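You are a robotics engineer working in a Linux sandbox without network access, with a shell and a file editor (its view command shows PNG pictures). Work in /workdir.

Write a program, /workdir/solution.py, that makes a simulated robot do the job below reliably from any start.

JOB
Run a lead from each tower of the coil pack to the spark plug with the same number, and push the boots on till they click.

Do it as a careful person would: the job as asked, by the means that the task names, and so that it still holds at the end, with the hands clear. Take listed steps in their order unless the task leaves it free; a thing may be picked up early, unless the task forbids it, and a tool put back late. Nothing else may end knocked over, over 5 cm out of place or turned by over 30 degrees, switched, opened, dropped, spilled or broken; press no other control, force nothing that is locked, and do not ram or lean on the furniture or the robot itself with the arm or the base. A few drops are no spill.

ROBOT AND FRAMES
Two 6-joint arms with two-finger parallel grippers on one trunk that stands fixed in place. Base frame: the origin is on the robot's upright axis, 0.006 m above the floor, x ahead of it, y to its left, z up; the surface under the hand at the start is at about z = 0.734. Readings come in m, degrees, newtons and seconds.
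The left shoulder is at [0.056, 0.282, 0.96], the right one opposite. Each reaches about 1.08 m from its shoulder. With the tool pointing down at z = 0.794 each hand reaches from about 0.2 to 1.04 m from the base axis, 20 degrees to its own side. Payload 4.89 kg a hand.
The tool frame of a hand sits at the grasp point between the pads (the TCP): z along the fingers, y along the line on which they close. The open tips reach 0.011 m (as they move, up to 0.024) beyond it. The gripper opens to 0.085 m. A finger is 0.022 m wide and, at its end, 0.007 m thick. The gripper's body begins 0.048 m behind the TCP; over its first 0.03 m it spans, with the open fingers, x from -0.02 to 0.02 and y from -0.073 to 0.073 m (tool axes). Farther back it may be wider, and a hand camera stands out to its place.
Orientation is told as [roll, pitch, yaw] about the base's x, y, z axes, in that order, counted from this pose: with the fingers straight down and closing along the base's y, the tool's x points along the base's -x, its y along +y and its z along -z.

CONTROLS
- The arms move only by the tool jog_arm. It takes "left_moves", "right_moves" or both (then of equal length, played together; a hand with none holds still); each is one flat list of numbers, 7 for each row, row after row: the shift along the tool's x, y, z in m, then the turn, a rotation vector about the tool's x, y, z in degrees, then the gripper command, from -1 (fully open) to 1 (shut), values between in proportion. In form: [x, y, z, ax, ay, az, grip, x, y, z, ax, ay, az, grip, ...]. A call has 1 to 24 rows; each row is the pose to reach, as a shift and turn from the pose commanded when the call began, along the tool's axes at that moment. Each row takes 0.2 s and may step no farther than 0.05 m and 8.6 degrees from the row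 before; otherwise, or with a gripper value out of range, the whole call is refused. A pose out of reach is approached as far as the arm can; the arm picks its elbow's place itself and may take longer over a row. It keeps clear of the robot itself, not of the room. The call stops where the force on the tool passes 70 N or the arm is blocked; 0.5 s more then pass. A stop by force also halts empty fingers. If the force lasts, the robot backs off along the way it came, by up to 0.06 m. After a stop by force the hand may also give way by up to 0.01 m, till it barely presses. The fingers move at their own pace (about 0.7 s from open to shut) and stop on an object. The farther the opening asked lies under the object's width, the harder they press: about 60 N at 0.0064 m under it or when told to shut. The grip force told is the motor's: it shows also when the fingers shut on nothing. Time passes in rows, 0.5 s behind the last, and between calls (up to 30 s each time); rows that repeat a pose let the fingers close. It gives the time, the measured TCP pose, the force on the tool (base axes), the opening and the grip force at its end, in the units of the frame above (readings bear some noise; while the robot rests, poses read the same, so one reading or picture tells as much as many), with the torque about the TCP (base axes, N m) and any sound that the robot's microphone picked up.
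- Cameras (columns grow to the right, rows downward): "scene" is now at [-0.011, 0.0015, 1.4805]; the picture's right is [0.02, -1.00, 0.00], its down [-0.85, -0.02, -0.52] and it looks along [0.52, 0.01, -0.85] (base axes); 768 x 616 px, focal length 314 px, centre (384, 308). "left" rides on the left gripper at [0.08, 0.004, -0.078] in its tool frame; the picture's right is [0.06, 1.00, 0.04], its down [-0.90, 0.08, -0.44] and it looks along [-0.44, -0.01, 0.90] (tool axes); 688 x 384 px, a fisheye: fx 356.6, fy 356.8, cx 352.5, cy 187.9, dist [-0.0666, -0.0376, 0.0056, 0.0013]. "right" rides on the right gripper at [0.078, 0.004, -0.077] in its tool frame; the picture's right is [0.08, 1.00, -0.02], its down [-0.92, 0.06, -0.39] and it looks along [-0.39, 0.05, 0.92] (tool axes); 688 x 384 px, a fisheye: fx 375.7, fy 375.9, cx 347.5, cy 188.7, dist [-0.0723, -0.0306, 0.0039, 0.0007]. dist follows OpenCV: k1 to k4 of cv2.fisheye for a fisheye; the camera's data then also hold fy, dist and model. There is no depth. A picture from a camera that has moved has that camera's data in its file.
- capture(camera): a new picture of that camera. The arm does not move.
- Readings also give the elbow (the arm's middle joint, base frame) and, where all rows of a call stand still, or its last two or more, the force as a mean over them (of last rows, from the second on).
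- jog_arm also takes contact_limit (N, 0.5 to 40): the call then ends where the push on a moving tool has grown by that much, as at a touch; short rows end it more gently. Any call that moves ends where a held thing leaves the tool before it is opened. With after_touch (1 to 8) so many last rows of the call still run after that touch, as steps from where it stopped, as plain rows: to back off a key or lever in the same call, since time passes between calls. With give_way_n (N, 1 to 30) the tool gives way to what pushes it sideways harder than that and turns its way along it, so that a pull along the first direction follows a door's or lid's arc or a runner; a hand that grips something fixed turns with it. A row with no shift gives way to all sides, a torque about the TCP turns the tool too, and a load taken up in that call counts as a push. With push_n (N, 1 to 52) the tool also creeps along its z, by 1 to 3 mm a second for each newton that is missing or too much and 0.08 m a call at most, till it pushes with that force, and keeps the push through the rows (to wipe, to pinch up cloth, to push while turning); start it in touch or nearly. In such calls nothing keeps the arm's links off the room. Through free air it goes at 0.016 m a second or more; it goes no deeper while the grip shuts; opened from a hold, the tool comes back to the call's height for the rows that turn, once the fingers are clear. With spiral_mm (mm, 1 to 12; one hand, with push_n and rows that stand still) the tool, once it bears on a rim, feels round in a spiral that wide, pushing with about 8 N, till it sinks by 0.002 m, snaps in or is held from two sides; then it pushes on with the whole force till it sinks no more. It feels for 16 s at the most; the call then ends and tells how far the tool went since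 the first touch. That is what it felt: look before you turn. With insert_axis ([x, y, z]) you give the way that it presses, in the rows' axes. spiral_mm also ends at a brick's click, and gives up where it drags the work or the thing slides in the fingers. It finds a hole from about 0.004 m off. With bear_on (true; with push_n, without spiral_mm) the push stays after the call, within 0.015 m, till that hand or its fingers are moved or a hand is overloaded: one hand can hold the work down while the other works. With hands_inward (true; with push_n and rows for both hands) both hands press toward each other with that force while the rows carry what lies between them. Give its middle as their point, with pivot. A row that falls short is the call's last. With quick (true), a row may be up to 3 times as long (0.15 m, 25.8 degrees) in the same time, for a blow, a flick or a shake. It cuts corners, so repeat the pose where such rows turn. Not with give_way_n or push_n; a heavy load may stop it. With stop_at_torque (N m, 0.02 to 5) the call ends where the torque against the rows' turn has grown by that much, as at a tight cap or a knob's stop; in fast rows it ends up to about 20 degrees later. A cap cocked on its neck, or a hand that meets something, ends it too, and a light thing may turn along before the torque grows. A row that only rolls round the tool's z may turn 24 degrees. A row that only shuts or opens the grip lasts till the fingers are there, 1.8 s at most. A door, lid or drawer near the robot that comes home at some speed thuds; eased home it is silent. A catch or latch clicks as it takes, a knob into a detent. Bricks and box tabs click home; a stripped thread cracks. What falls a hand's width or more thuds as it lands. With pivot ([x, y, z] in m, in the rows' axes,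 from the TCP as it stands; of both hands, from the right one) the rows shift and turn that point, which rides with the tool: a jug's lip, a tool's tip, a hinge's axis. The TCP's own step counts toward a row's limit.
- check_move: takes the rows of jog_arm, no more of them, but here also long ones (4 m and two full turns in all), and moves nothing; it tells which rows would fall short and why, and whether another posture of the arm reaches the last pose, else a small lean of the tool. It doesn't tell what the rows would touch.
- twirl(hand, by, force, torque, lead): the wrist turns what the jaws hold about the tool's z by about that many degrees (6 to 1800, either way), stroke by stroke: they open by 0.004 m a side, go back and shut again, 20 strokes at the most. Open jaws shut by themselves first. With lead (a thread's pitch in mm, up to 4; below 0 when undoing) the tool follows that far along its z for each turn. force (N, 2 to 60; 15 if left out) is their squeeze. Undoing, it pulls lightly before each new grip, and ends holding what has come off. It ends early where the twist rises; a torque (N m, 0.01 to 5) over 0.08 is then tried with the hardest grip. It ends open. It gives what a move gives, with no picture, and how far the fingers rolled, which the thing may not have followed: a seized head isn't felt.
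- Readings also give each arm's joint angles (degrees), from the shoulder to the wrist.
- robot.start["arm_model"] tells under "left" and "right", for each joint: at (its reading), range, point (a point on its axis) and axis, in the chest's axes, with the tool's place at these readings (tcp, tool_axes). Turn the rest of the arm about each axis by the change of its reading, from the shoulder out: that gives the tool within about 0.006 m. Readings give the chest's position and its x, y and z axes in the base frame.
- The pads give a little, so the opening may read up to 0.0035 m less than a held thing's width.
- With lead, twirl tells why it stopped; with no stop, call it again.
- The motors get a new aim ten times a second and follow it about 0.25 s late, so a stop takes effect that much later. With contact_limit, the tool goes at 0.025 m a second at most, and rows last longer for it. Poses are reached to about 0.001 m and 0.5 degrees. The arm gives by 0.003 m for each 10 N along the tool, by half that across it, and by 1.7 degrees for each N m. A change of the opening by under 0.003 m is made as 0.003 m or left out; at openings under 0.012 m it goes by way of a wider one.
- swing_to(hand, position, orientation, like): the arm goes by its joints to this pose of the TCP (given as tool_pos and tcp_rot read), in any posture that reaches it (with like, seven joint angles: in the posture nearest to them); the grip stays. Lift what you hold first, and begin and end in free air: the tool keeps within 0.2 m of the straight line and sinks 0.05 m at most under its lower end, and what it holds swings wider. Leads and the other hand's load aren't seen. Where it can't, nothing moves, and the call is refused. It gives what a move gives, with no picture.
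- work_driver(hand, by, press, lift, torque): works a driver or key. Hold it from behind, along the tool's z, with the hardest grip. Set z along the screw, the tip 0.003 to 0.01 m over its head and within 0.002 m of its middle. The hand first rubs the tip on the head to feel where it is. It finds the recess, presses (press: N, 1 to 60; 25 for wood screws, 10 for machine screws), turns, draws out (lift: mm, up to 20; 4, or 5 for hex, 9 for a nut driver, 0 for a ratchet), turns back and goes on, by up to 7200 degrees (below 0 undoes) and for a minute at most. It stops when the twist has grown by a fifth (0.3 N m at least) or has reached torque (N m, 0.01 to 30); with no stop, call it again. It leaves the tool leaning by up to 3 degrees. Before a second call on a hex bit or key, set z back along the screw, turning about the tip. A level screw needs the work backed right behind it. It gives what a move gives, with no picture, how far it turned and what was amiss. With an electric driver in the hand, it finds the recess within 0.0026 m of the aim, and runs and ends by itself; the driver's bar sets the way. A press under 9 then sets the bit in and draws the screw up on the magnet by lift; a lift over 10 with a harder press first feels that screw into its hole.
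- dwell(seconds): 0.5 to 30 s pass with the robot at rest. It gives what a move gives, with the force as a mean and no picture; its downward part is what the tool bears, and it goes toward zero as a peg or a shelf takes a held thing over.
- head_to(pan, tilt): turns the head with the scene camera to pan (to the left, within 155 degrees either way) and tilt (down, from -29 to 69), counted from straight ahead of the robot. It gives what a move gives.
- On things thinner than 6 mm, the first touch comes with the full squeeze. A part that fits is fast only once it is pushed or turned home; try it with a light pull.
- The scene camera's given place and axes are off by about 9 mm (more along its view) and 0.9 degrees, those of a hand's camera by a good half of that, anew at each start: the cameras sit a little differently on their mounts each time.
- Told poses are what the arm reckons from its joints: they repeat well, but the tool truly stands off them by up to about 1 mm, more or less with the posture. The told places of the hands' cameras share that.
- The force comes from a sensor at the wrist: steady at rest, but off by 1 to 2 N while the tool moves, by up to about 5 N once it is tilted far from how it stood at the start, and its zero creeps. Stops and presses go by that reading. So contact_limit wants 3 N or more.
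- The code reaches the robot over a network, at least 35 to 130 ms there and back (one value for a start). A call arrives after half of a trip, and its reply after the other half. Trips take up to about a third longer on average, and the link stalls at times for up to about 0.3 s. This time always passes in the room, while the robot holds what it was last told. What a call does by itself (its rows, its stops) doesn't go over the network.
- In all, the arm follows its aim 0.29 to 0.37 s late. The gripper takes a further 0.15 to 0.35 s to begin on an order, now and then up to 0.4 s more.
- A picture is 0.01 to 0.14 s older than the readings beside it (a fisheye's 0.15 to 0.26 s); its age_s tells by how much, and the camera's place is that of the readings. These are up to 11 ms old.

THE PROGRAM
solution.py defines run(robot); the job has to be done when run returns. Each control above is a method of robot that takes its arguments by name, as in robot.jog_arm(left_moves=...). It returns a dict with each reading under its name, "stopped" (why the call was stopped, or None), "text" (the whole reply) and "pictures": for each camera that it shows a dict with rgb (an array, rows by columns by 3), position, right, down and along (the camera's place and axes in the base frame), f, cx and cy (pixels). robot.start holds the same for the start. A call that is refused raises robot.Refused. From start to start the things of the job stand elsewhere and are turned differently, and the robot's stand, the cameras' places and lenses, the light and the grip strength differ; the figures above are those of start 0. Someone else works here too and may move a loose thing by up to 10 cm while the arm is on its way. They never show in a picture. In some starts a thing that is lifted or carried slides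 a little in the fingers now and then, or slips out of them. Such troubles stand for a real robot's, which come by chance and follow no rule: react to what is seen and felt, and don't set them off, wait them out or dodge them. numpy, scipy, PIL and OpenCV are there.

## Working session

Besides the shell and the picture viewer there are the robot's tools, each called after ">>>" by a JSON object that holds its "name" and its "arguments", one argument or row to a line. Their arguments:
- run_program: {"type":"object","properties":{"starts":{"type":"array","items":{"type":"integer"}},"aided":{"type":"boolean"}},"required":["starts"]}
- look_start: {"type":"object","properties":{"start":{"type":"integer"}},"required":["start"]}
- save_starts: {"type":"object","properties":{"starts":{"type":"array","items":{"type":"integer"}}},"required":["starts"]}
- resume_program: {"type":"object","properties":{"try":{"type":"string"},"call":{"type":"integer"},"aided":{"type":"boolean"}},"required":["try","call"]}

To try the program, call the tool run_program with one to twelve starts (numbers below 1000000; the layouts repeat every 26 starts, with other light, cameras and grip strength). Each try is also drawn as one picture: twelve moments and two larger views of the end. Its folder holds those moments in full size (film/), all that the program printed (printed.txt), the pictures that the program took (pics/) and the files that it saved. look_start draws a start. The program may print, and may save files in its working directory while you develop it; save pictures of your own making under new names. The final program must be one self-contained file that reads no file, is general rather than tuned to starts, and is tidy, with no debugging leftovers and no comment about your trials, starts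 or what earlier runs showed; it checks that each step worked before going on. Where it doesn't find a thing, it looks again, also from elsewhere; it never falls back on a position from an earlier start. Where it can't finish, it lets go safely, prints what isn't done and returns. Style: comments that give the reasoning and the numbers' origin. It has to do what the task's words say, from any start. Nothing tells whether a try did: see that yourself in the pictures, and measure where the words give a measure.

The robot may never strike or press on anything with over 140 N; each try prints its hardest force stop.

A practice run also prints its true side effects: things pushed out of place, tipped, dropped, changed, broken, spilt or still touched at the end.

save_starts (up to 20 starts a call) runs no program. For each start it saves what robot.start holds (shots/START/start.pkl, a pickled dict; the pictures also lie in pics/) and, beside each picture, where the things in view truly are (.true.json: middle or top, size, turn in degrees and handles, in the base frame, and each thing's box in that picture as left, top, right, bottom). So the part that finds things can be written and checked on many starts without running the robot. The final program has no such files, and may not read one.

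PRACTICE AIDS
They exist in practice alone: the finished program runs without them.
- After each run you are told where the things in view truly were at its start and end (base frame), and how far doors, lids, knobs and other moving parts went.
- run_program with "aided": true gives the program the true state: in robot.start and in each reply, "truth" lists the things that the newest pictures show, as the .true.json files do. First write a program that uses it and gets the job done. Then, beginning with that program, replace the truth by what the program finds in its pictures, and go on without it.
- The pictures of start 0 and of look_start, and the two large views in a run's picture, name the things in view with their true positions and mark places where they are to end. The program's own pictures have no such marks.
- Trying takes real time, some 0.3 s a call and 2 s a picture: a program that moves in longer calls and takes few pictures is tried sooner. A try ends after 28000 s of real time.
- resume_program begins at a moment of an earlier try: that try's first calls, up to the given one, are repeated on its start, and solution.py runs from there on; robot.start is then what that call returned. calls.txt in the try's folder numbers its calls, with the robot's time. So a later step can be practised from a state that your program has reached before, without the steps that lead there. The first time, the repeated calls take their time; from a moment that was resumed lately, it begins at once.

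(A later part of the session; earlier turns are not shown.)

```bash
cd /workdir && cat parts/60_work.py dev/tail.py
```

```text
# ---------------------------------------------------------------------------------------------
# The work
# ---------------------------------------------------------------------------------------------

# Views are {hand: (eye, tilt, yaw)}. The labels are seen from steep to flat, for their depth.
LABEL_VIEWS = [{"left": ((x, aside, z), tilt, 0),
                "right": ((x, ROW_MIDDLE["right"] - aside / 2, z), tilt, 0)}
               for x, aside, z, tilt in ((-0.12, 0.0, 0.31, 33), (-0.17, 0.05, 0.26, 50),
                                         (-0.21, -0.04, 0.21, 63))]
# Low and turned views set a camera's own shift and turn apart from the bench's height.
CALIBRATION_VIEWS = [{hand: ((x, MIDDLE + SIDE[hand] * out, z), tilt, SIDE[hand] * yaw)
                      for hand in HANDS}
                     for x, out, z, tilt, yaw in ((-0.25, 0.22, 0.17, 10, 0),
                                                  (-0.20, 0.33, 0.19, 25, -45),
                                                  (-0.16, 0.30, 0.28, 10, 90),
                                                  (-0.20, 0.25, 0.19, 35, 90))]
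# Each spot of the bench shows in six pictures or more, from as many angles across the cables.
SURVEY_VIEWS = [{hand: ((x, MIDDLE + SIDE[hand] * out, 0.33), tilt, 0) for hand in HANDS}
                for x, out, tilt in ((-0.07, 0.24, -8), (-0.13, 0.33, 2), (-0.19, 0.22, 10),
                                     (-0.25, 0.35, 18), (-0.31, 0.30, 25), (-0.37, 0.22, 32))]
TRAVEL_HEIGHT = 0.20    # of the TCP: the finger tips then clear the cylinder head
CARRY_HEIGHT = 0.117    # a held boot, 17 mm lower, then clears the leads that are already fitted
SET_DOWN_HEIGHT = 0.029  # and here it is 3 mm off the bench


class Fitter:
    def __init__(self, robot):
        self.rig = Rig(robot)
        self.posts = {}         # (hand, number): where that post leaves its face
        self.edges = None       # x of the bench's front edge, y of its right end
        self.tried = set()      # the posts that a boot has been brought to
        self.fast = set()       # the posts whose boot has clicked on and stood a pull
        self.on_posts = {}      # post: the boot that the last survey saw on it
        self.visits = []        # places where a hand has tried to take hold
        self.strangers = []     # places of pairs of boots that a pull showed not to be joined
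        self.held = {}          # hand: the boot in it, in tool axes

    # ----- looking -----

    def set_up(self):
        """Find the engine, calibrate, and read the labels. Returns the pictures of a survey."""
        rig = self.rig
        for pan, tilt in ((None, None), (12, 48), (-12, 52), (25, 60), (0, 42)):
            rig.origin, rig.axes = np.zeros(3), np.eye(3)
            # Straight ahead of the shoulders and high up, the hands hide none of the bench.
            rig.travel({hand: (np.array([0.45, 0.42 * SIDE[hand], 1.15]), tool_axes())
                        for hand in HANDS})
            if pan is not None:
                rig.robot.head_to(pan=pan, tilt=tilt)
                rig.rest()
            score, origin, yaw = find_engine(rig.picture("scene"))
            if score < 0.25:
                continue
            rig.shift_frame(origin, yaw)
            labels, turned, survey = ([raw for view in views for raw in rig.look(view)]
                                      for views in (LABEL_VIEWS, CALIBRATION_VIEWS, SURVEY_VIEWS))
            bare = calibrate(rig, labels + turned + survey)
            if bare is not None and self.find_posts(labels):
                # The patches that were matched lie at least 12 mm inside the bench's edges.
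                self.edges = np.percentile((bare - rig.origin) @ rig.axes, 1, axis=0)[:2] - 0.012
                return survey
        raise GiveUp("the plugs and towers were not found")

    def find_posts(self, raws):
        """Each hand measures the row that it will serve, so that its own errors cancel."""
        for hand, reach, swing in (("left", 0.07, 9), ("right", 0.03, 0)):
            cameras = [self.rig.corrected(raw) for raw in raws if raw.name == hand]
            pose = fit_labels(hand, cameras, search_labels(hand, cameras, reach, swing))
            numbers = None if pose is None else read_numbers(hand, cameras[1:], pose)
            if numbers is None:
                return False
            if hand == "left":
                self.rig.shift_frame(pose[:3] * (1, 1, 0), pose[3])
                pose = pose * (0, 0, 1, 0, 1)
            for number, label in zip(numbers, row_of_labels(*pose)):
                self.posts[hand, number] = label - LABEL_OVER_POST[hand] * Z
            print(f"{POST_NAME[hand]}s from left to right: {numbers}")
        return True

    def survey(self, raws=None):
        rig = self.rig
        raws = raws or [raw for view in SURVEY_VIEWS for raw in rig.look(view)]
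        bench = BenchMap([rig.corrected(raw) for raw in raws],
                         {hand: rig.clear_view(hand, FULL_OPEN) for hand in HANDS})
        self.on_posts = {post: boot for post in self.tried
                         if (boot := bench.boot_on(self.posts[post]))}
        whole = [number for number in DIGITS
                 if all((hand, number) in self.on_posts for hand in HANDS)]
        boots = [boot for boot in bench.find_boots()
                 if not any(other.covers(boot.centre) for other in self.on_posts.values())]
        boots += [boot for (_, number), boot in self.on_posts.items() if number not in whole]
        fitted, loose = find_leads(bench, boots, [[self.on_posts[hand, number] for hand in HANDS]
                                                  for number in whole], self.are_strangers)
        return Scene(rig, self.posts, self.edges, bench, fitted, loose, self.visits)

    def are_strangers(self, a, b):
        return any(norm(pair - order).max() < 0.03 for pair in self.strangers
                   for order in ([a.centre, b.centre], [b.centre, a.centre]))

    def look_in_hand(self, hand, freedom, searches):
        """Measure anew how the boot lies in the fingers; False if it isn't to be seen there."""
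        camera = self.rig.mount(hand)
        camera.rgb = self.rig.raw_picture(hand).rgb
        clear = self.rig.clear_view(hand, self.rig.width(hand))
        boot, found = fit_boot(self.held[hand], [(camera, clear)], freedom, searches)
        log("in hand", hand, boot.centre, boot.axis, round(boot.size, 3), round(found, 2))
        if found > 0.6:
            self.held[hand] = boot
        return found > 0.6

    # ----- taking hold and letting go -----

    def holds(self, hand, radius=BOOT_RADIUS):
        return abs(self.rig.width(hand) - 2 * radius) < 0.004

    def take(self, grips):
        """Come down on the grips {hand: Grip} and shut the fingers; True if all have a hold."""
        rig = self.rig
        goals = {}
        for hand, grip in grips.items():
            self.visits.append(grip.point)
            rig.opening[hand] = grip.opening
            goals[hand] = rig.within_reach(hand, *grip.pose(TRAVEL_HEIGHT - grip.position[2]), 0.003)
        for hand in set(HANDS) - set(grips):
            aside = SIDE[hand] * max(SIDE[hand] * grip.point[1] + 0.45, 0.3 + MIDDLE * SIDE[hand])
            goals[hand] = rig.within_reach(hand, np.array([-0.16, aside, 0.26]), tool_axes())
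        if not (rig.travel(goals)
                and rig.move({hand: grip.pose(0.065) for hand, grip in grips.items()}, 0.03, 2)):
            return False
        for hand, grip in grips.items():
            if grip.boot and grip.boot not in self.on_posts.values():
                # Someone may have moved the lead since the survey.
                view = (rig.picture(hand), rig.clear_view(hand, grip.opening))
                boot, found = fit_boot(grip.boot, [view], (0.003, 0.003, 0.0002, 0.1, 0.01, 0.003),
                                       (0.005, 0.002))
                log("hover", hand, boot.centre - grip.boot.centre, round(found, 2))
                if found < 0.55:
                    return False
                yaw = grip.yaw + wrap(heading(boot.axis) - heading(grip.boot.axis))
                grips[hand] = Grip(hand, boot.centre, yaw, grip.lean, boot)
        if rig.move({hand: grip.pose(0.006) for hand, grip in grips.items()}, 0.005, contact_limit=7):
            rig.move({hand: grip.pose() for hand, grip in grips.items()}, 0.002, contact_limit=5)
        if any(norm(rig.pose(hand)[0] - grip.position) > 0.003 for hand, grip in grips.items()):
            return False
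        rig.set_opening(dict.fromkeys(grips, 0.0))
        log("widths", [rig.width(h) for h in grips], [rig.force(h) for h in grips])
        return all(self.holds(hand) if grip.boot else rig.width(hand) > 0.003
                   for hand, grip in grips.items())

    def let_go(self):
        """Open just enough not to shove anything, rise, and open fully to clear the cameras' view."""
        rig = self.rig
        shut = {hand: rig.width(hand) + 0.01 for hand in HANDS if rig.opening[hand] < 0.018}
        if shut:
            rig.set_opening(shut)
        self.held = {}
        poses = {hand: rig.pose(hand) for hand in HANDS}
        for height, step in ((0.125, 0.015), (TRAVEL_HEIGHT, 0.04)):
            goals = {hand: (position + axes[:, 2] * (height - position[2]) / axes[2, 2], axes)
                     for hand, (position, axes) in poses.items() if position[2] < height - 0.01}
            if goals:
                rig.move(goals, step)
        rig.opening = dict.fromkeys(HANDS, FULL_OPEN)
        rig.travel({hand: rig.within_reach(hand, np.array([-0.14, MIDDLE + 0.26 * SIDE[hand], 0.22]),
                                           tool_axes()) for hand in HANDS})

    def to_height(self, hands, height, limit):
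        """Raise or lower the hands on the spot, till they meet more than `limit` (N)."""
        poses = {hand: self.rig.pose(hand) for hand in hands}
        return self.rig.move({hand: (np.r_[position[:2], height], axes) for hand, (position, axes)
                              in poses.items()}, 0.005, contact_limit=limit)

    def lift(self, scene, lead, grips):
        """Draw a lead held by both boots out from under whatever hangs over it, and raise it."""
        way = scene.way_out(lead, grips)
        for shift in [(0, 0, 0.015), (-way, 0, 0.025)] if way else []:
            if not self.rig.move({hand: (grip.position + shift, grip.axes)
                                  for hand, grip in grips.items()}, 0.005, contact_limit=15):
                return False
        return self.to_height(grips, CARRY_HEIGHT, 15)

    def carry(self, scene, lead, grips, poses):
        """Move a lead by both boots."""
        if not self.take(grips):
            return
        above = {hand: (np.r_[position[:2], CARRY_HEIGHT], axes)
                 for hand, (position, axes) in poses.items()}
        if self.lift(scene, lead, grips):
            self.rig.move(above, 0.015)
        self.to_height(HANDS, SET_DOWN_HEIGHT, 6)

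    def drag(self, scene, lead, grips, poses):
        """Move a lead by one hand."""
        if not self.take(grips):
            return
        (hand, grip), = grips.items()
        position, axes = poses[hand]
        on_loops = grip.point[2] > scene.LOOP_HEIGHT and not scene.trapped(lead)
        height = CARRY_HEIGHT if on_loops else max(0.045, grip.position[2])
        start = np.r_[grip.position[:2], height]
        # Straight out from between the posts first, and only then sideways.
        out = np.r_[min(start[0], max(position[0], -0.11)), start[1:]]
        for pose in ((start, grip.axes), (out, grip.axes), (np.r_[position[:2], height], axes)):
            if not self.rig.move({hand: pose}, 0.005, contact_limit=12):
                break
        self.to_height([hand], position[2], 6)

    # ----- fitting a lead -----

    def tool_pose_for(self, hand, mouth, yaw=0.0):
        """The tool pose that holds the boot level along `yaw`, with its mouth at this place."""
        boot = self.held[hand]
        axes = tool_axes(pitch=-np.degrees(np.arcsin(boot.axis[2])), yaw=yaw)
        return mouth - axes @ boot.mouth, axes

    def stretched_poses(self, length, x, y):
        """Tool poses that hold a lead along the engine, its middle at x, y, with 25 mm of slack."""
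        half = length / 2 + BOOT_HALF - 0.0125
        poses = {hand: (np.array([x, y + SIDE[hand] * half, CARRY_HEIGHT]),
                        tool_axes(yaw=90 * SIDE[hand])) for hand in HANDS}
        if x < -0.13 and min(self.rig.reach_margin(hand, *poses[hand]) for hand in HANDS) < 0.01:
            return self.stretched_poses(length, x + 0.01, y)
        return poses

    def joined(self):
        """Draw the hands apart till the cable is taut: only then does the other hand feel it."""
        rig = self.rig
        home = rig.pose("left")
        apart = unit(home[0] - rig.pose("right")[0])
        idle = rig.force("right")
        rig.nudge("left", 0.012 * apart, rows=2)
        for _ in range(10):
            if not rig.nudge("left", 0.004 * apart):
                break
            log("pull", round(norm(rig.pose("left")[0] - rig.pose("right")[0]), 4), rig.force("right") - idle)
            if (rig.force("right") - idle) @ apart > 2.0:
                break
        taut = (rig.force("right") - idle) @ apart > 2.0
        rig.move({"left": home}, 0.02)
        return taut

    def fit_lead(self, scene, lead, grips, number):
        rig = self.rig
        if not self.take(grips):
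            return
        for hand, grip in grips.items():
            # The boot's height is known here, so this picture tells its size, by which later
            # pictures tell its height. The pads have set it square between them.
            boot = grip.boot.in_frame(*rig.pose(hand))
            self.held[hand] = Boot(boot.centre * (1, 0, 1), boot.axis * (1, 0, 1), boot.size)
            self.look_in_hand(hand, (0.003, 0.0005, 0.0001, 0.01, 0.05, 0.02), (0.003, 0.001))
        middle = np.mean([self.posts[hand, number][1] for hand in HANDS])
        if not self.lift(scene, lead, grips):
            self.to_height(HANDS, SET_DOWN_HEIGHT, 6)
        elif not rig.travel(self.stretched_poses(lead.length, -0.18, middle), step=0.015):
            self.lay_down(lead.length)
        elif not self.joined() and all(map(self.holds, HANDS)):
            print("these two boots are not on one lead; putting them back")
            self.strangers.append(np.array([grip.point for grip in grips.values()]))
            rig.travel({hand: grip.pose(0.09) for hand, grip in grips.items()}, step=0.015)
            self.to_height(HANDS, SET_DOWN_HEIGHT, 6)
        elif not (all(map(self.holds, HANDS)) and self.plug_in(number)):
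            self.lay_down(lead.length)

    def lay_down(self, length):
        """Lay the lead out straight in front of the fitted ones, with whichever hands hold it."""
        rig = self.rig
        hands = [hand for hand in HANDS if self.holds(hand)]
        print("laying the lead down to take it anew")
        if not hands:
            return
        rig.move({hand: (np.r_[min(position[0], -0.1), position[1:]], axes)
                  for hand in hands for position, axes in [rig.pose(hand)]}, 0.004, contact_limit=25)
        self.to_height(hands, TRAVEL_HEIGHT, 15)
        poses = self.stretched_poses(length, -0.23, MIDDLE + 0.08 * sum(map(SIDE.get, hands)))
        rig.travel({hand: (np.r_[poses[hand][0][:2], TRAVEL_HEIGHT], poses[hand][1])
                    for hand in hands}, step=0.01)
        self.to_height(hands, SET_DOWN_HEIGHT, 6)

    def plug_in(self, number):
        """Start the held boots on their posts, then push them home. False if they didn't start."""
        rig = self.rig

        def before_tips(gap, rise):
            return {hand: self.tool_pose_for(
                hand, self.posts[hand, number] + (-POST_TIP - gap, 0, rise)) for hand in HANDS}

        # This far out, the cameras see the boots against the bench, not against the dark engine.
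        if not rig.travel(before_tips(0.10, 0.04), step=0.015, settle=2):
            return False
        for hand in HANDS:
            self.look_in_hand(hand, (0.005, 0.0001, 0.003, 0.002, 0.1, 0.001), (0.006, 0.003, 0.001))
        if not (rig.move(before_tips(0.008, 0.04), 0.015)
                and rig.move(before_tips(0.008, 0.0), 0.005, contact_limit=12)
                and rig.move(before_tips(0.004, 0.0), 0.004, 1)):
            return False
        idle = {hand: rig.force(hand) for hand in HANDS}
        for hand in HANDS:
            self.tried.add((hand, number))
            self.fast.discard((hand, number))
            if not self.start_boot(hand, self.posts[hand, number], idle[hand]):
                return False
        for hand in filter(self.holds, HANDS):
            self.seat(hand, number, idle[hand])
        return True

    def depth(self, hand, post):
        """How far the held boot's mouth is past the post's tip."""
        position, axes = self.rig.pose(hand)
        return (position + axes @ self.held[hand].mouth - post)[0] + POST_TIP

    def advance(self, hand, by, idle):
        """Push on, giving way to side forces (0.2 to 0.3 mm for each N), which only add friction."""
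        load = self.rig.force(hand) - idle
        self.rig.nudge(hand, np.r_[by, np.clip(load[1:] * (0.00015, 0.00025), -0.002, 0.002)])
        return -(self.rig.force(hand) - idle)[0]

    def start_boot(self, hand, post, idle):
        """Slip the boot 12 mm over the post. One camera is least sure of its height, so that varies."""
        rig = self.rig
        for rise in (0.0, 0.003, -0.003, 0.006, -0.006):
            if rise:
                rig.nudge(hand, -(self.depth(hand, post) + 0.011) * X, rows=3)
                rig.move({hand: self.tool_pose_for(hand, post + (-POST_TIP - 0.004, 0, rise))}, 0.004)
            push = 0.0
            while push < 14 and self.holds(hand):
                push = self.advance(hand, 0.004, idle)
                log("start", hand, round(self.depth(hand, post) * 1e3, 1), rig.force(hand) - idle, ((rig.pose(hand)[0] + rig.pose(hand)[1] @ self.held[hand].mouth - post)[1:] * 1e3).round(1))
                if self.depth(hand, post) > 0.011:
                    return self.holds(hand)
            if not self.holds(hand):
                break
        return False

    def seat(self, hand, number, idle):
        """Push a started boot till it clicks, and try it with a light pull."""
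        rig, post = self.rig, self.posts[hand, number]
        clicks = rig.clicks
        for _ in range(40):
            # The click comes up to 2 mm short of the seat, so one more step follows it. Far past
            # the seat it is the fingers that slide; at 70 N the robot would stop by itself.
            last = rig.clicks > clicks
            push = self.advance(hand, 0.0025, idle)
            log("seat", hand, round(self.depth(hand, post) * 1e3, 1), rig.force(hand) - idle)
            if last or push > 60 or self.depth(hand, post) > POST_TIP - POST_SEAT + 0.006:
                break
        rig.relax(hand)
        log("seated", hand, rig.clicks - clicks, round(push), round(self.depth(hand, post) * 1e3, 1), rig.force(hand) - idle)
        if rig.clicks == clicks:
            return
        depth = self.depth(hand, post)
        for _ in range(8):
            pull = -self.advance(hand, -0.001, idle)
            if self.depth(hand, post) < depth - 0.003:
                break
            if pull > 3:
                self.fast.add((hand, number))
                print(f"{POST_NAME[hand]} {number}: clicked on and stood a pull of {pull:.0f} N")
                break
        rig.relax(hand)

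    def push_home(self, hand, number):
        """Seat a boot that is on only part of the way. From behind, it can't slide in the fingers."""
        boot = self.on_posts[hand, number]
        if self.take({hand: Grip(hand, boot.tail - (FINGER_HALF_WIDTH + 0.002) * X, 0.0)}):
            self.held[hand] = boot.in_frame(*self.rig.pose(hand))
            self.seat(hand, number, self.rig.force(hand))

    def pull_off(self, hand, number):
        """Take a lead that hangs by one boot off its post, to fit it again from the start."""
        boot = self.on_posts[hand, number]
        if self.take({hand: Grip(hand, boot.centre, 0.0, boot=boot)}):
            self.fast.discard((hand, number))
            self.held[hand] = boot.in_frame(*self.rig.pose(hand))
            idle = self.rig.force(hand)
            for _ in range(25):
                if self.advance(hand, -0.003, idle) < -58:
                    break
                if self.depth(hand, self.posts[hand, number]) < 0:
                    return self.lay_down(CABLE_LENGTHS[1])
            self.rig.relax(hand)

    # ----- the whole job -----

    def number_for(self, lead):
        """The short lead spans only the nearest pair of posts, so no other may take that pair."""
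        numbers = sorted(DIGITS, key=lambda n: norm(self.posts["left", n] - self.posts["right", n]))
        for number in numbers[:1] if lead.length < np.mean(CABLE_LENGTHS) else numbers[1:]:
            if ("left", number) not in self.on_posts:
                return number
        return None

    def next_step(self, scene, impatient):
        """Do the one thing that the survey calls for."""
        for hand, number in self.on_posts:
            if any((other, number) not in self.on_posts for other in HANDS):
                return self.pull_off(hand, number)
            if (hand, number) not in self.fast:
                return self.push_home(hand, number)
        lead, grips, poses = scene.next_step(impatient) or (None, None, None)
        log("step", lead and scene.loose.index(lead), grips and [(h, g.point.round(3), round(g.yaw), g.lean, bool(g.boot)) for h, g in grips.items()], poses and [(p.round(3)[:2], round(heading(-a[:, 0]))) for p, a in poses.values()])
        if poses:
            (self.carry if len(grips) == 2 else self.drag)(scene, lead, grips, poses)
        elif lead and self.number_for(lead):
            self.fit_lead(scene, lead, grips, self.number_for(lead))

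    def undone(self):
        return [f"{POST_NAME[hand]} {number}" for number in DIGITS for hand in HANDS
                if (hand, number) not in self.fast.intersection(self.on_posts)]

    def work(self):
        scene = self.survey(self.set_up())
        fewest, idle_rounds = len(self.undone()), 0
        while self.undone():
            if idle_rounds == 16:
                raise GiveUp("no headway")
            self.next_step(scene, impatient=idle_rounds >= 10)
            self.let_go()
            scene = self.survey()
            idle_rounds = 0 if len(self.undone()) < fewest else idle_rounds + 1
            fewest = min(fewest, len(self.undone()))


def run(robot):
    fitter = Fitter(robot)
    try:
        fitter.work()
        print("done: all four leads are clicked on at both ends")
    except (GiveUp, robot.Refused) as reason:
        print(f"not finished ({reason}); no boot is fast on: {', '.join(fitter.undone())}")
        fitter.let_go()


# ======================= development only =======================
import pickle, time, resource
np.set_printoptions(precision=4, suppress=True, linewidth=200, legacy="1.25")
def log(*a): print("  .", *a)
def _instrument():
    T0=time.time(); N=[0]; S={}
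    jog=Rig.jog
    def jog2(self,rows,**o):
        r=jog(self,rows,**o)
        ex=[l for l in self.reply['text'].split('\n') if not l.startswith(('left','right','chest','head','time','stops so'))]
        if self.reply['stopped'] or ex: log('REPLY',self.reply['time_s'],str(self.reply['stopped'])[:110],[e[:150] for e in ex if not e.startswith('stopped')],[(h,self.pose(h)[0],self.force(h).round(1),self.width(h)) for h in rows])
        return r
    Rig.jog=jog2
    move=Rig.move
    def move2(self,goals,*a,**o):
        r=move(self,goals,*a,**o)
        if not r: log('MOVE FAILED',self.reply['time_s'],[(h,g[0],self._way_to(h,g).round(3)) for h,g in goals.items()])
        return r
    Rig.move=move2
    init=BenchMap.__init__
    def init2(self,cameras,clear): init(self,cameras,clear); S['bench']=self
    BenchMap.__init__=init2
    lih=Fitter.look_in_hand; H=[]
    rp=Rig.raw_picture
    def rp2(self,name):
        o=self.robot.capture(camera=name); S['raw']=Camera(name,o['pictures'][name]); S['truth']=o.get('truth'); return S['raw']
    Rig.raw_picture=rp2
    def lih2(self,hand,*a,**k):
        g=self.held[hand]; r=lih(self,hand,*a,**k); c=self.rig.mount(hand); c.rgb=S['raw'].rgb; b=self.held[hand]; p,R=self.rig.pose(hand); t=None
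        if S['truth']:
            t=[(((np.array(x['centre'])-self.rig.origin)@self.rig.axes)-p)@R for x in S['truth'] if x['name']=='lead boot']
            t=min(t,key=norm) if t else None; log('   true',t)
        H.append(dict(cam=c.__dict__,guess=(g.centre,g.axis,g.size),fit=(b.centre,b.axis,b.size),width=self.rig.width(hand),true=t,args=a,time=self.rig.reply['time_s']))
        pickle.dump(H,open('hand.pkl','wb')); return r
    Fitter.look_in_hand=lih2
    survey=Fitter.survey
    def survey2(self,*a,**k):
        sc=survey(self,*a,**k); M=S.pop('bench'); n=N[0]; N[0]+=1
        print('=== survey',n,'robot',round(self.rig.reply['time_s']),'real',round(time.time()-T0),'MB',resource.getrusage(0).ru_maxrss//1024)
        for l in sc.fitted+sc.loose: log('F' if l in sc.fitted else 'L',round(l.length,3),getattr(l,'info',''),[(b.centre.round(3),round(heading(b.axis))) if b else None for b in l.boots.values()])
        im=np.dstack([-M.grey[4],M.cable*np.clip(M.height/.04,0,1),M.cable]); im=np.ascontiguousarray(np.clip(im*255,0,255).astype(np.uint8))
        for k,l in enumerate(sc.fitted+sc.loose):
            col=[(255,255,255),(0,255,0),(255,255,0),(255,128,255)][k%4]
            cv2.polylines(im,[(M.cells(l.course)[:,::-1]*8).astype(np.int32)],False,col,1,shift=3)
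            for b in l.boots.values():
                if b: cv2.polylines(im,[cv2.convexHull((M.cells(b.place(b.RIMS))[:,::-1]*8).astype(np.int32))],True,col,1,shift=3)
        cv2.imwrite(f'map{n:02d}.png',im[250:20:-1,::-1])
        pickle.dump(dict(cams=[c.__dict__ for c in M.cameras],clear=M.clear,origin=self.rig.origin,axes=self.rig.axes,mount=self.rig.mount_error,state={k:v for k,v in self.__dict__.items() if k in('posts','edges','tried','fast','visits','strangers')}),open(f'survey{n:02d}.pkl','wb'))
        return sc
    Fitter.survey=survey2
_instrument()

_run=run
def run(robot):
    try: _run(robot)
    finally: print(' '*2500+'.')
```

```bash
cd /workdir && cat parts/30_engine.py parts/35_labels.py parts/40_boots.py
```

```text
# ---------------------------------------------------------------------------------------------
# Finding the engine, calibrating the hand cameras, reading the labels
# ---------------------------------------------------------------------------------------------

BENCH_GUESS = 0.74      # base z of the bench to within about 1 cm; the calibration measures it


def log_colours(rgb, blur):
    """In logarithms, differences between pixels depend neither on exposure nor on colour cast."""
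    return np.log(cv2.GaussianBlur(rgb.astype(np.float32), (0, 0), blur) + 12)


def find_engine(camera):
    """(score, origin, yaw) of the bench frame, from the head camera, good to about 2 cm.

    Every place and heading is tried against the pattern of four yellow labels over white plugs,
    with four white labels on black beside them. The true place scores over 0.3.
    """
    cell = 0.004
    xs, ys = np.arange(0.3, 1.3, cell), np.arange(-0.9, 0.8, cell)
    red, green, blue = np.moveaxis(log_colours(camera.rgb, 0.8), -1, 0)

    def layer(image, height):
        return camera.sample(image, level_grid(xs, ys, BENCH_GUESS + height))

    def at(image, offset):
        shift = np.float32([[1, 0, offset[1] / cell], [0, 1, offset[0] / cell]])
        return cv2.warpAffine(image, shift, image.shape[::-1], borderMode=cv2.BORDER_REPLICATE,
                              flags=cv2.INTER_LINEAR | cv2.WARP_INVERSE_MAP)

    def beside(image, offset):
        return at(image, offset), at(image, -offset)

    def all_of(maps):
        return (np.min(maps, 0) + np.mean(maps, 0)) / 2

    label_height = POST_HEIGHT + LABEL_OVER_POST["left"]
    grey = (red + green + blue) / 3
    yellow = cv2.blur(layer(green - blue - np.maximum(red - green - 0.2, 0), label_height), (5, 3))
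    white = layer(np.minimum(np.minimum(red, green), blue), POST_HEIGHT)
    upper, lower = cv2.blur(layer(grey, label_height), (5, 3)), layer(grey, POST_HEIGHT)
    best = (-np.inf, None, None)
    for yaw in range(-54, 55, 2):
        ahead, left = turn(yaw=yaw).T[:2]
        plug = white - np.maximum(*beside(white, 0.016 * left))
        label = yellow - np.maximum(*beside(yellow, 0.03 * left)) + 0.3 * at(plug, -0.033 * ahead)
        plugs = all_of([at(label, k * ROW_PITCH["left"] * left) for k in (-1.5, -0.5, 0.5, 1.5)])
        tower = at(np.maximum(*beside(lower, 0.02 * left)), -0.012 * ahead)
        gap = np.minimum(*beside(upper, 0.02 * left)) - (upper + tower) / 2
        towers = all_of([at(gap, k * ROW_PITCH["right"] * left) for k in (-1, 0, 1)])
        # The camera's own error lets the coil pack appear up to 2 cm off beside the head.
        towers = at(cv2.dilate(towers, np.ones((11, 11))), ROW_MIDDLE["right"] * left)
        score = np.sqrt(np.maximum(plugs, 0) * np.maximum(towers, 0))
        i, j = np.unravel_index(score.argmax(), score.shape)
        if score[i, j] > best[0]:
            best = (score[i, j], np.array([xs[i], ys[j], BENCH_GUESS]), yaw)
    return best


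def match_stains(cameras, clear, height, cell, search):
    """Pairs (camera, bench point, other camera, bench point) that show the same stain."""
    half = 12
    grid = level_grid(np.arange(-0.44, 0.02, cell), np.arange(-0.8, 0.5, cell), height)
    flats, quality = [], []
    for camera in cameras:
        pixels = camera.project(grid)
        colours = read_pixels(log_colours(camera.rgb, 0.6), pixels)
        grey, redness = colours.mean(-1), colours[..., 0] - colours[..., 1]
        distance = norm(grid - camera.pos)
        # Use only bare bench (not dark, not orange), seen at less than 60 degrees' slant.
        bare = (read_pixels(clear[camera.name], pixels) > 0.99) & (camera.pos[2] > distance / 2)
        if bare.any():
            bare &= (grey > np.median(grey[bare]) - 0.7) & (redness < np.median(redness[bare]) + 0.3)
        bare = cv2.erode(bare.astype(np.uint8), np.ones((2 * half + 5,) * 2), borderValue=0)
        flats.append(cv2.GaussianBlur(grey, (0, 0), 0.8) - cv2.GaussianBlur(grey, (0, 0), 6))
        quality.append((bare / distance).astype(np.float32))
    pairs, wide = [], half + search
    for r in range(wide, grid.shape[0] - wide, half):
        for c in range(wide, grid.shape[1] - wide, half):
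            here = np.array([q[r, c] for q in quality])
            nearest = here.argmax()
            patch = flats[nearest][r - half:r + half + 1, c - half:c + half + 1]
            for other in np.flatnonzero(here):
                if other != nearest:
                    area = flats[other][r - wide:r + wide + 1, c - wide:c + wide + 1]
                    likeness, place = peak(cv2.matchTemplate(area, patch, cv2.TM_CCOEFF_NORMED))
                    if likeness > 0.7:
                        shift = np.r_[(place - search) * cell, 0]
                        pairs.append((nearest, grid[r, c], other, grid[r, c] + shift))
    return [np.array(column) for column in zip(*pairs)]


def calibrate(rig, raws):
    """Find how both hand cameras truly sit, and the bench's height; return points of bare bench.

    The told mounts are off by several mm, more than a boot forgives. A stain must lie at one place
    in all pictures; with the hands turned and tilted between them, that fixes all 13 unknowns.
    """
    clear = {hand: rig.clear_view(hand, FULL_OPEN) for hand in HANDS}
    told = [raw.in_frame(rig.origin, rig.axes) for raw in raws]

    def cameras_for(unknowns):
        errors = dict(zip(HANDS, unknowns[:12].reshape(2, 6)))
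        return [camera.remounted(errors[camera.name]) for camera in told]

    def poses_for(unknowns):
        cameras = cameras_for(unknowns)
        return np.array([c.pos for c in cameras]), np.array([c.axes for c in cameras])

    def landing_points(unknowns, sights):
        places, axes = poses_for(unknowns)
        points = []
        for index, own_rays in sights:
            rays = np.einsum("nij,nj->ni", axes[index], own_rays)
            points.append(places[index] + rays * (unknowns[12] - places[index, 2:]) / rays[:, 2:])
        return points

    def misfit(unknowns, sights):
        first, second = landing_points(unknowns, sights)
        return np.r_[(first - second)[:, :2].ravel() / 0.0004, unknowns / 0.01]

    unknowns = np.zeros(13)
    for cell, search in ((0.002, 16), (0.001, 4)):
        pairs = match_stains(cameras_for(unknowns), clear, unknowns[12], cell, search)
        if not pairs:
            return None
        places, axes = poses_for(unknowns)
        sights = [(index, np.einsum("nij,ni->nj", axes[index], points - places[index]))
                  for index, points in (pairs[:2], pairs[2:])]
        for loss in ("soft_l1", "cauchy"):
            unknowns = least_squares(misfit, unknowns, args=(sights,), loss=loss, x_scale=0.01,
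                                     max_nfev=25).x
    first, second = landing_points(unknowns, sights)
    agree = norm(first - second) < 0.001
    if agree.sum() < 300 or agree.mean() < 0.6:
        return None
    rig.mount_error.update(zip(HANDS, unknowns[:12].reshape(2, 6)))
    bench = rig.origin + first[agree] @ rig.axes.T
    rig.shift_frame(unknowns[12] * Z, 0.0)
    return bench


DIGITS = {1: ".##.. #.#.. ..#.. ..#.. ..#.. ..#.. #####",
          2: ".###. #...# ....# ...#. ..#.. .#... #####",
          3: ".###. #...# ....# ..##. ....# #...# .###.",
          4: "...#. ..##. .#.#. #..#. ##### ...#. ...#."}


def upright_grid(half_width, half_height, cell):
    """Offsets in a plane facing the robot, laid out as the rows and columns of a picture."""
    ups, lefts = (np.linspace(half, -half, round(2 * half / cell) + 1)
                  for half in (half_height, half_width))
    return ups[:, None, None] * Z + lefts[None, :, None] * Y


def row_of_labels(x, y, z, yaw, pitch):
    return np.array([x, y, z]) + np.outer([1.5, 0.5, -0.5, -1.5], turn(yaw=yaw)[:, 1]) * pitch


def label_images(hand, cameras):
    """Images in which the labels are bright: yellowness for the plugs, whiteness for the towers."""
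    weights = np.float32([0, 1, -1] if hand == "left" else [0.1, 0.1, 0.2])
    return [log_colours(camera.rgb, 0.6) @ weights for camera in cameras]


def search_labels(hand, cameras, reach, swing):
    """The row's pose at which all four labels stand out from their surround in every picture."""
    half = np.r_[0, LABEL_SIZE[hand]] / 2
    rim = np.array([(0, -1, -1), (0, -1, 0), (0, -1, 1), (0, 1, -1), (0, 1, 0), (0, 1, 1)])
    inner, outer = rim * (half - 0.003), rim * (half + (0, 0.004, -0.003))
    inner, outer = np.r_[inner, inner[[0, 2, 3, 5]]], np.r_[outer, (inner + 0.007 * rim * Z)[[0, 2, 3, 5]]]
    ticks = np.arange(-reach, reach, 0.003)
    shifts = level_grid(ticks, ticks, 0.0).reshape(-1, 1, 1, 3)
    images = label_images(hand, cameras)
    best = (-np.inf, None)
    for yaw in np.arange(-swing, swing + 0.1, 1.5):
        pose = np.array([0, ROW_MIDDLE[hand], POST_HEIGHT + LABEL_OVER_POST[hand], yaw,
                         ROW_PITCH[hand]])
        middles = shifts + row_of_labels(*pose)[:, None]
        score = sum(np.tanh(3 * (c.sample(image, middles + inner) - c.sample(image, middles + outer)))
                    for c, image in zip(cameras, images)).mean((1, 2))
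        if score.max() > best[0]:
            best = (score.max(), pose + np.r_[shifts[score.argmax()].ravel(), 0, 0])
    return best[1]


def fit_labels(hand, cameras, pose):
    """The row's pose (x, y, z, yaw, pitch) from the labels' outlines; None if they disagree."""
    cell = 0.0005
    outside = np.max(np.abs(upright_grid(0.015, 0.015, cell)[..., 1:])
                     - np.array(LABEL_SIZE[hand]) / 2, -1)
    outline = (-outside * np.exp(-(outside / 0.0015) ** 2)).astype(np.float32)
    window = upright_grid(0.023, 0.023, cell)
    images = label_images(hand, cameras)
    for _ in range(2):
        axes, pixels = turn(yaw=pose[3]), []
        for camera, image in zip(cameras, images):
            for middle in row_of_labels(*pose):
                score = cv2.matchTemplate(camera.sample(image, middle + window @ axes.T), outline,
                                          cv2.TM_CCOEFF)
                down, right = (peak(score)[1] - (len(score) - 1) / 2) * cell
                pixels.append(camera.project(middle - axes @ (0, right, down)))

        def misfit(guess):
            return np.ravel([c.project(row_of_labels(*guess)) for c in cameras]) - np.ravel(pixels)

        pose = least_squares(misfit, pose, loss="soft_l1", x_scale=(1, 1, 1, 300, 1)).x
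    return pose if np.percentile(np.abs(misfit(pose)), 80) < 1.5 else None


def read_numbers(hand, cameras, pose):
    """The labels' numbers from left to right; None if they can't be read."""
    glyphs = np.array([[mark == "#" for mark in rows.replace(" ", "")] for rows in DIGITS.values()])
    box = upright_grid(*np.array(LABEL_SIZE[hand]) * (0.24, 0.36), 0.0003) @ turn(yaw=pose[3]).T
    inks = []
    for middle in row_of_labels(*pose):
        grey = sum(camera.sample(camera.rgb, middle + box).mean(-1) for camera in cameras)
        inks.append(-cv2.resize(grey, (5, 7), interpolation=cv2.INTER_AREA).ravel())
    likeness = np.corrcoef(inks, glyphs)[:4, 4:]
    labels, digits = linear_sum_assignment(-likeness)
    return [int(digit) + 1 for digit in digits] if likeness[labels, digits].min() > 0.4 else None


# ---------------------------------------------------------------------------------------------
# Seeing boots and cables
# ---------------------------------------------------------------------------------------------

class Boot:
    """A cylinder that ends in a cone at the cable. Its axis points from that tail to the mouth."""
    RIMS = np.array([(x, radius * np.cos(angle), radius * np.sin(angle))
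                     for x, radius in ((BOOT_HALF, 0.0084), (-0.0163, 0.0084), (-BOOT_HALF, 0.0052))
                     for angle in np.linspace(0, 2 * np.pi, 32, endpoint=False)])

    def __init__(self, centre, axis, size=1.0):
        self.centre, self.axis, self.size = np.asarray(centre, float), unit(axis), size
        side = unit(np.cross(Z, self.axis))
        self.axes = np.column_stack([self.axis, side, np.cross(self.axis, side)])
        self.mouth, self.tail = self.place(np.outer((1, -1), BOOT_HALF * X))

    def place(self, own_points):
        return self.centre + self.size * own_points @ self.axes.T

    def changed(self, change):
        """Shifted along, across and up, swung and tipped (radians), and grown by these six."""
        return Boot(self.centre + self.axes @ change[:3], self.axes @ (1, *change[3:5]),
                    self.size + change[5])

    def in_frame(self, origin, axes):
        return Boot((self.centre - origin) @ axes, self.axis @ axes, self.size)

    def covers(self, centres):
        """Whether boots with these centres would take up this one's place."""
        own = (centres - self.centre) @ self.axes
        return np.all(np.abs(own) < (0.04, 0.013, 0.025), axis=-1)

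    def outline(self, camera):
        """Points round the silhouette, in the boot's own axes, and its outward normals there."""
        pixels = camera.project(self.place(self.RIMS))
        hull = cv2.convexHull(pixels.astype(np.float32), returnPoints=False).ravel()
        hull = np.r_[hull, hull[0]]
        sides = np.diff(pixels[hull], axis=0)
        run = np.r_[0, np.cumsum(norm(sides))]
        marks = (np.arange(80) + 0.5) / 80 * run[-1]
        points = np.column_stack([np.interp(marks, run, column) for column in self.RIMS[hull].T])
        return points, unit(sides[np.searchsorted(run, marks) - 1])[:, ::-1] * (1, -1)


def fit_boot(guess, views, freedom, searches):
    """Fit a boot's silhouette to the dark-to-bright edges in views of (camera, clear mask).

    `freedom` tells how far each of the six terms of Boot.changed may go, `searches` how far (m)
    edges are sought in each pass. Returns the boot and the share of its outline that was found.
    """
    if not views:
        return guess, 0.0
    greys = [log_colours(camera.rgb.mean(-1), 0.7) for camera, _ in views]
    change = np.zeros(6)

    def offsets(terms):
        boot = guess.changed(terms)
        return np.concatenate([((camera.project(boot.place(points)) - pixels) * normals).sum(-1)
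                               for camera, points, pixels, normals in edges])

    for search in searches:
        edges, visible, boot = [], 0, guess.changed(change)
        for (camera, clear), grey in zip(views, greys):
            points, normals = boot.outline(camera)
            pixels = camera.project(boot.place(points))
            per_metre = camera.focal[0] / max(norm(boot.centre - camera.pos), 0.05)
            steps = np.arange(-search * per_metre - 1, search * per_metre + 1, 0.25)
            across = pixels[:, None] + steps[:, None] * normals[:, None]
            rise = read_pixels(grey, across + normals[:, None]) \
                - read_pixels(grey, across - normals[:, None])
            rise *= read_pixels(clear, across) > 0.99
            seen = read_pixels(clear, pixels) > 0.99
            use = seen & (rise.max(1) > 0.1)
            visible += seen.sum()
            # Normals are scaled so that offsets count in halves of a millimetre.
            edges.append((camera, points[use], across[use, rise[use].argmax(1)],
                          normals[use] / (per_metre * 0.0005)))
        change = least_squares(lambda terms: np.r_[np.arcsinh(offsets(terms) * 2) / 2, terms / freedom],
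                               change, x_scale=freedom, loss="soft_l1", max_nfev=15).x
    return guess.changed(change), (np.abs(offsets(change)) < 2.5).sum() / max(visible, 25)


def engine_boxes():
    """The cylinder head, its cover, the coil pack, the chart behind it, and the posts."""
    boxes = [((0.0, -0.172, 0.015), (0.14, 0.172, 0.112)),
             ((0.004, -0.16, 0.112), (0.14, 0.16, 0.165)),
             ((0.0, -0.402, 0.04), (0.06, -0.238, 0.103)),
             ((0.075, -0.7, 0.0), (0.3, -0.14, 0.285))]
    for hand in HANDS:
        for post in row_of_labels(0, ROW_MIDDLE[hand], POST_HEIGHT, 0, ROW_PITCH[hand]):
            boxes += [(post - (length, radius, radius), post + (0, radius, radius))
                      for length, radius in ((POST_TIP, 0.005), (POST_SEAT, 0.011))]
    return np.array(boxes)


class BenchMap:
    """Where cable and boots lie, and how high, from pictures taken all over the bench.

    At its true height a thing covers one place in every picture; at other heights the pictures
    disagree. That also rids the map of the floor beyond the bench's edge.
    """
    CELL = 0.002
    CORNER = np.array([-0.44, -0.80])
    SHAPE = (260, 660)
    LEVELS = [0.003 * k for k in range(-1, 28)]

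    def __init__(self, cameras, clear):
        self.cameras, self.clear = cameras, clear
        self.grid = level_grid(*(low + np.arange(count) * self.CELL
                                 for low, count in zip(self.CORNER, self.SHAPE)), 0.0)
        self.flats = [self._flatten(camera) for camera in cameras]
        self.orange, self.grey = np.zeros((2, len(self.LEVELS), *self.SHAPE), np.float32)
        for k, z in enumerate(self.LEVELS):
            votes, grey, views = cv2.split(sum(self._lift(camera, flat, z)
                                               for camera, flat in zip(cameras, self.flats)))
            views += 0.1
            self.grey[k] = grey / views
            # A single picture must not decide, so it counts for a third.
            self.orange[k] = np.maximum(votes, 0) / views * np.clip(views / 1.5 - 0.4, 0, 1)
        self.cable, self.height = self._from_above()

    def cells(self, points):
        return (np.asarray(points)[..., :2] - self.CORNER) / self.CELL

    def read(self, layer, points):
        return read_pixels(layer, self.cells(points)[..., ::-1])

    def cable_points(self):
        return (self.grid + self.height[..., None] * Z)[self.cable > 0.5]

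    def _flatten(self, camera):
        """The picture laid on the bench, as layers: its vote for cable, its grey, what it sees."""
        pixels = camera.project(self.grid)
        seen = (read_pixels(self.clear[camera.name], pixels) > 0.99).astype(np.float32)
        for low, high in engine_boxes():
            rays = box_points(low, high, 1.0) - camera.pos
            shadow = camera.pos + rays * camera.pos[2] / np.maximum(-rays[:, 2:], 0.02)
            cv2.fillConvexPoly(seen, cv2.convexHull(self.cells(shadow)[:, ::-1].astype(np.int32)), 0)
        colours = read_pixels(log_colours(camera.rgb, 0.8), pixels)
        bench = (seen > 0) & (self.grid[..., 0] > -0.3)
        if bench.any():
            colours -= np.median(colours[bench], axis=0)
        # Against the bench, cable is redder by 0.3 to 0.5 and a boot darker by 0.3 to 1.1.
        # Orange votes for cable and bare bench against it; a boot, which may hide it, abstains.
        grey = np.clip(colours.mean(-1), -1.2, 0.1)
        orange = np.clip((colours @ np.float32([1, -0.5, -0.5]) - 0.11) / 0.12, 0, 1)
        bare = np.clip((grey + 0.6) / 0.3, 0.3, 1) * (1 - orange)
        return np.dstack([orange - bare, grey * (1 - orange), np.ones_like(seen)]) * seen[..., None]

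    def _lift(self, camera, flat, z, back=False):
        """A flat picture as it falls on the level z instead: shrunk toward the camera's foot."""
        shrink = (1 - z / camera.pos[2]) ** (-1 if back else 1)
        row, column = self.cells(camera.pos) * (1 - shrink)
        return cv2.warpAffine(flat, np.array([[shrink, 0, column], [0, shrink, row]]),
                              self.SHAPE[::-1])

    def _from_above(self):
        """Cable and its height as maps.

        Sight lines to different cables also meet in empty air. So a place counts only if, from
        some camera, no likelier place lies on its sight line; the bench's level wins a tie.
        """
        likely = {z: cv2.GaussianBlur(level, (0, 0), 1.0) * (1 - 2 * abs(z - 0.003))
                  for z, level in zip(self.LEVELS, self.orange)}
        unexplained = [(flat[..., 0] > 0) * (1 - functools.reduce(np.maximum, (
            self._lift(camera, likely[z], z, back=True) for z in self.LEVELS)))
            for camera, flat in zip(self.cameras, self.flats)]
        likeliest = functools.reduce(np.maximum, likely.values()) + 1e-6
        cable, height, weights = np.zeros((3, *self.SHAPE), np.float32)
        for z, orange in zip(self.LEVELS, self.orange):
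            rival = 1 - np.max([self._lift(camera, rest, z)
                                for camera, rest in zip(self.cameras, unexplained)], 0)
            orange = orange * np.clip(2 - (rival - likely[z]) / 0.1, 0, 1)
            weight = (likely[z] / likeliest) ** 16 * (orange + 0.01) + 1e-9
            cable += weight * orange
            height += weight * z
            weights += weight
        return cable / weights, height / weights

    def find_boots(self):
        """Dark bars of a boot's size that continue a cable, confirmed by their outlines."""
        tails = self.cable_points()
        tails[:, 2] = np.maximum(tails[:, 2], BOOT_RADIUS)
        body = level_grid(np.arange(0.014, 0.053, 0.006), [-0.006, 0.006], 0.0).reshape(-1, 3)
        rim = np.r_[body * (1, 2.2, 1), level_grid([0.06], [-0.006, 0.0, 0.006], 0.0)[0]]
        body = np.r_[body, np.outer([0.005, 0.008, 0.011, 0.05], X)]
        guesses = []
        for yaw in range(0, 360, 10):
            axes = turn(yaw=yaw)
            ends = tails[(self.read(self.cable, tails - 0.006 * axes[:, 0]) > 0.4)
                         & (self.read(self.cable, tails + 0.016 * axes[:, 0]) < 0.5)]
            contrast = self._mean_of(self.grey, ends, rim @ axes.T) \
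                - self._mean_of(self.grey, ends, body @ axes.T)
            guesses += [(value, *(end + (BOOT_HALF + 0.001) * axes[:, 0]), *axes[:, 0])
                        for value, end in zip(contrast, ends) if value > 0.2]
        guesses = np.reshape(sorted(guesses, reverse=True), (-1, 7))
        fits = []
        while len(guesses) and len(fits) < 40:
            guess = Boot(guesses[0, 1:4], guesses[0, 4:])
            fits.append(fit_boot(guess, self.views_of(guess), (0.004,) * 3 + (0.2, 0.2, 0.01),
                                 (0.005, 0.002)))
            fits[-1][0].info = (guesses[0, 0], fits[-1][1])
            guesses = guesses[~(guess.covers(guesses[:, 1:4]) & (guesses[:, 4:] @ guess.axis > 0))]
        boots = []
        for boot, found in sorted(fits, key=lambda fit: -fit[1]):
            if found > 0.7 and abs(boot.size - 1) < 0.13 \
                    and not any(other.covers(boot.centre) for other in boots):
                boots.append(boot)
        return boots

    def boot_on(self, post):
        """The boot that sits on a post, fully or part of the way; None if there is none.

        Black on the dark engine, it is told by where its cable ends on the post's axis.
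        """
        tails = post - np.outer(POST_SEAT + 2 * BOOT_HALF + np.arange(-6, 26) / 1000, X)
        stretch = np.outer(np.arange(1, 7) / 1000, X)
        step = np.max([self._mean_of(self.orange, tails + aside, -stretch)
                       - self._mean_of(self.orange, tails + aside, stretch)
                       for aside in box_points((0, -0.002, -0.002), (0, 0.002, 0.002), 0.002)], 0)
        log("on post", post, tails[step.argmax()][0].round(3), step.max().round(2))
        return Boot(tails[step.argmax()] + BOOT_HALF * X, X) if step.max() > 0.35 else None

    def _mean_of(self, volume, places, offsets):
        points = places[:, None] + offsets
        level = np.interp(points[..., 2], self.LEVELS, np.arange(len(self.LEVELS)))
        return ndimage.map_coordinates(volume, [level, *np.moveaxis(self.cells(points), -1, 0)],
                                       order=1).mean(1)

    def views_of(self, boot):
        """The pictures that show most of a boot."""
        views = []
        for camera, flat in zip(self.cameras, self.flats):
            rays = np.linspace(boot.tail, boot.mouth, 8) - camera.pos
            if self.read(flat, camera.pos - rays * camera.pos[2] / rays[:, 2:])[:, 2].mean() > 0.6:
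                views.append((camera, self.clear[camera.name]))
        return views
```

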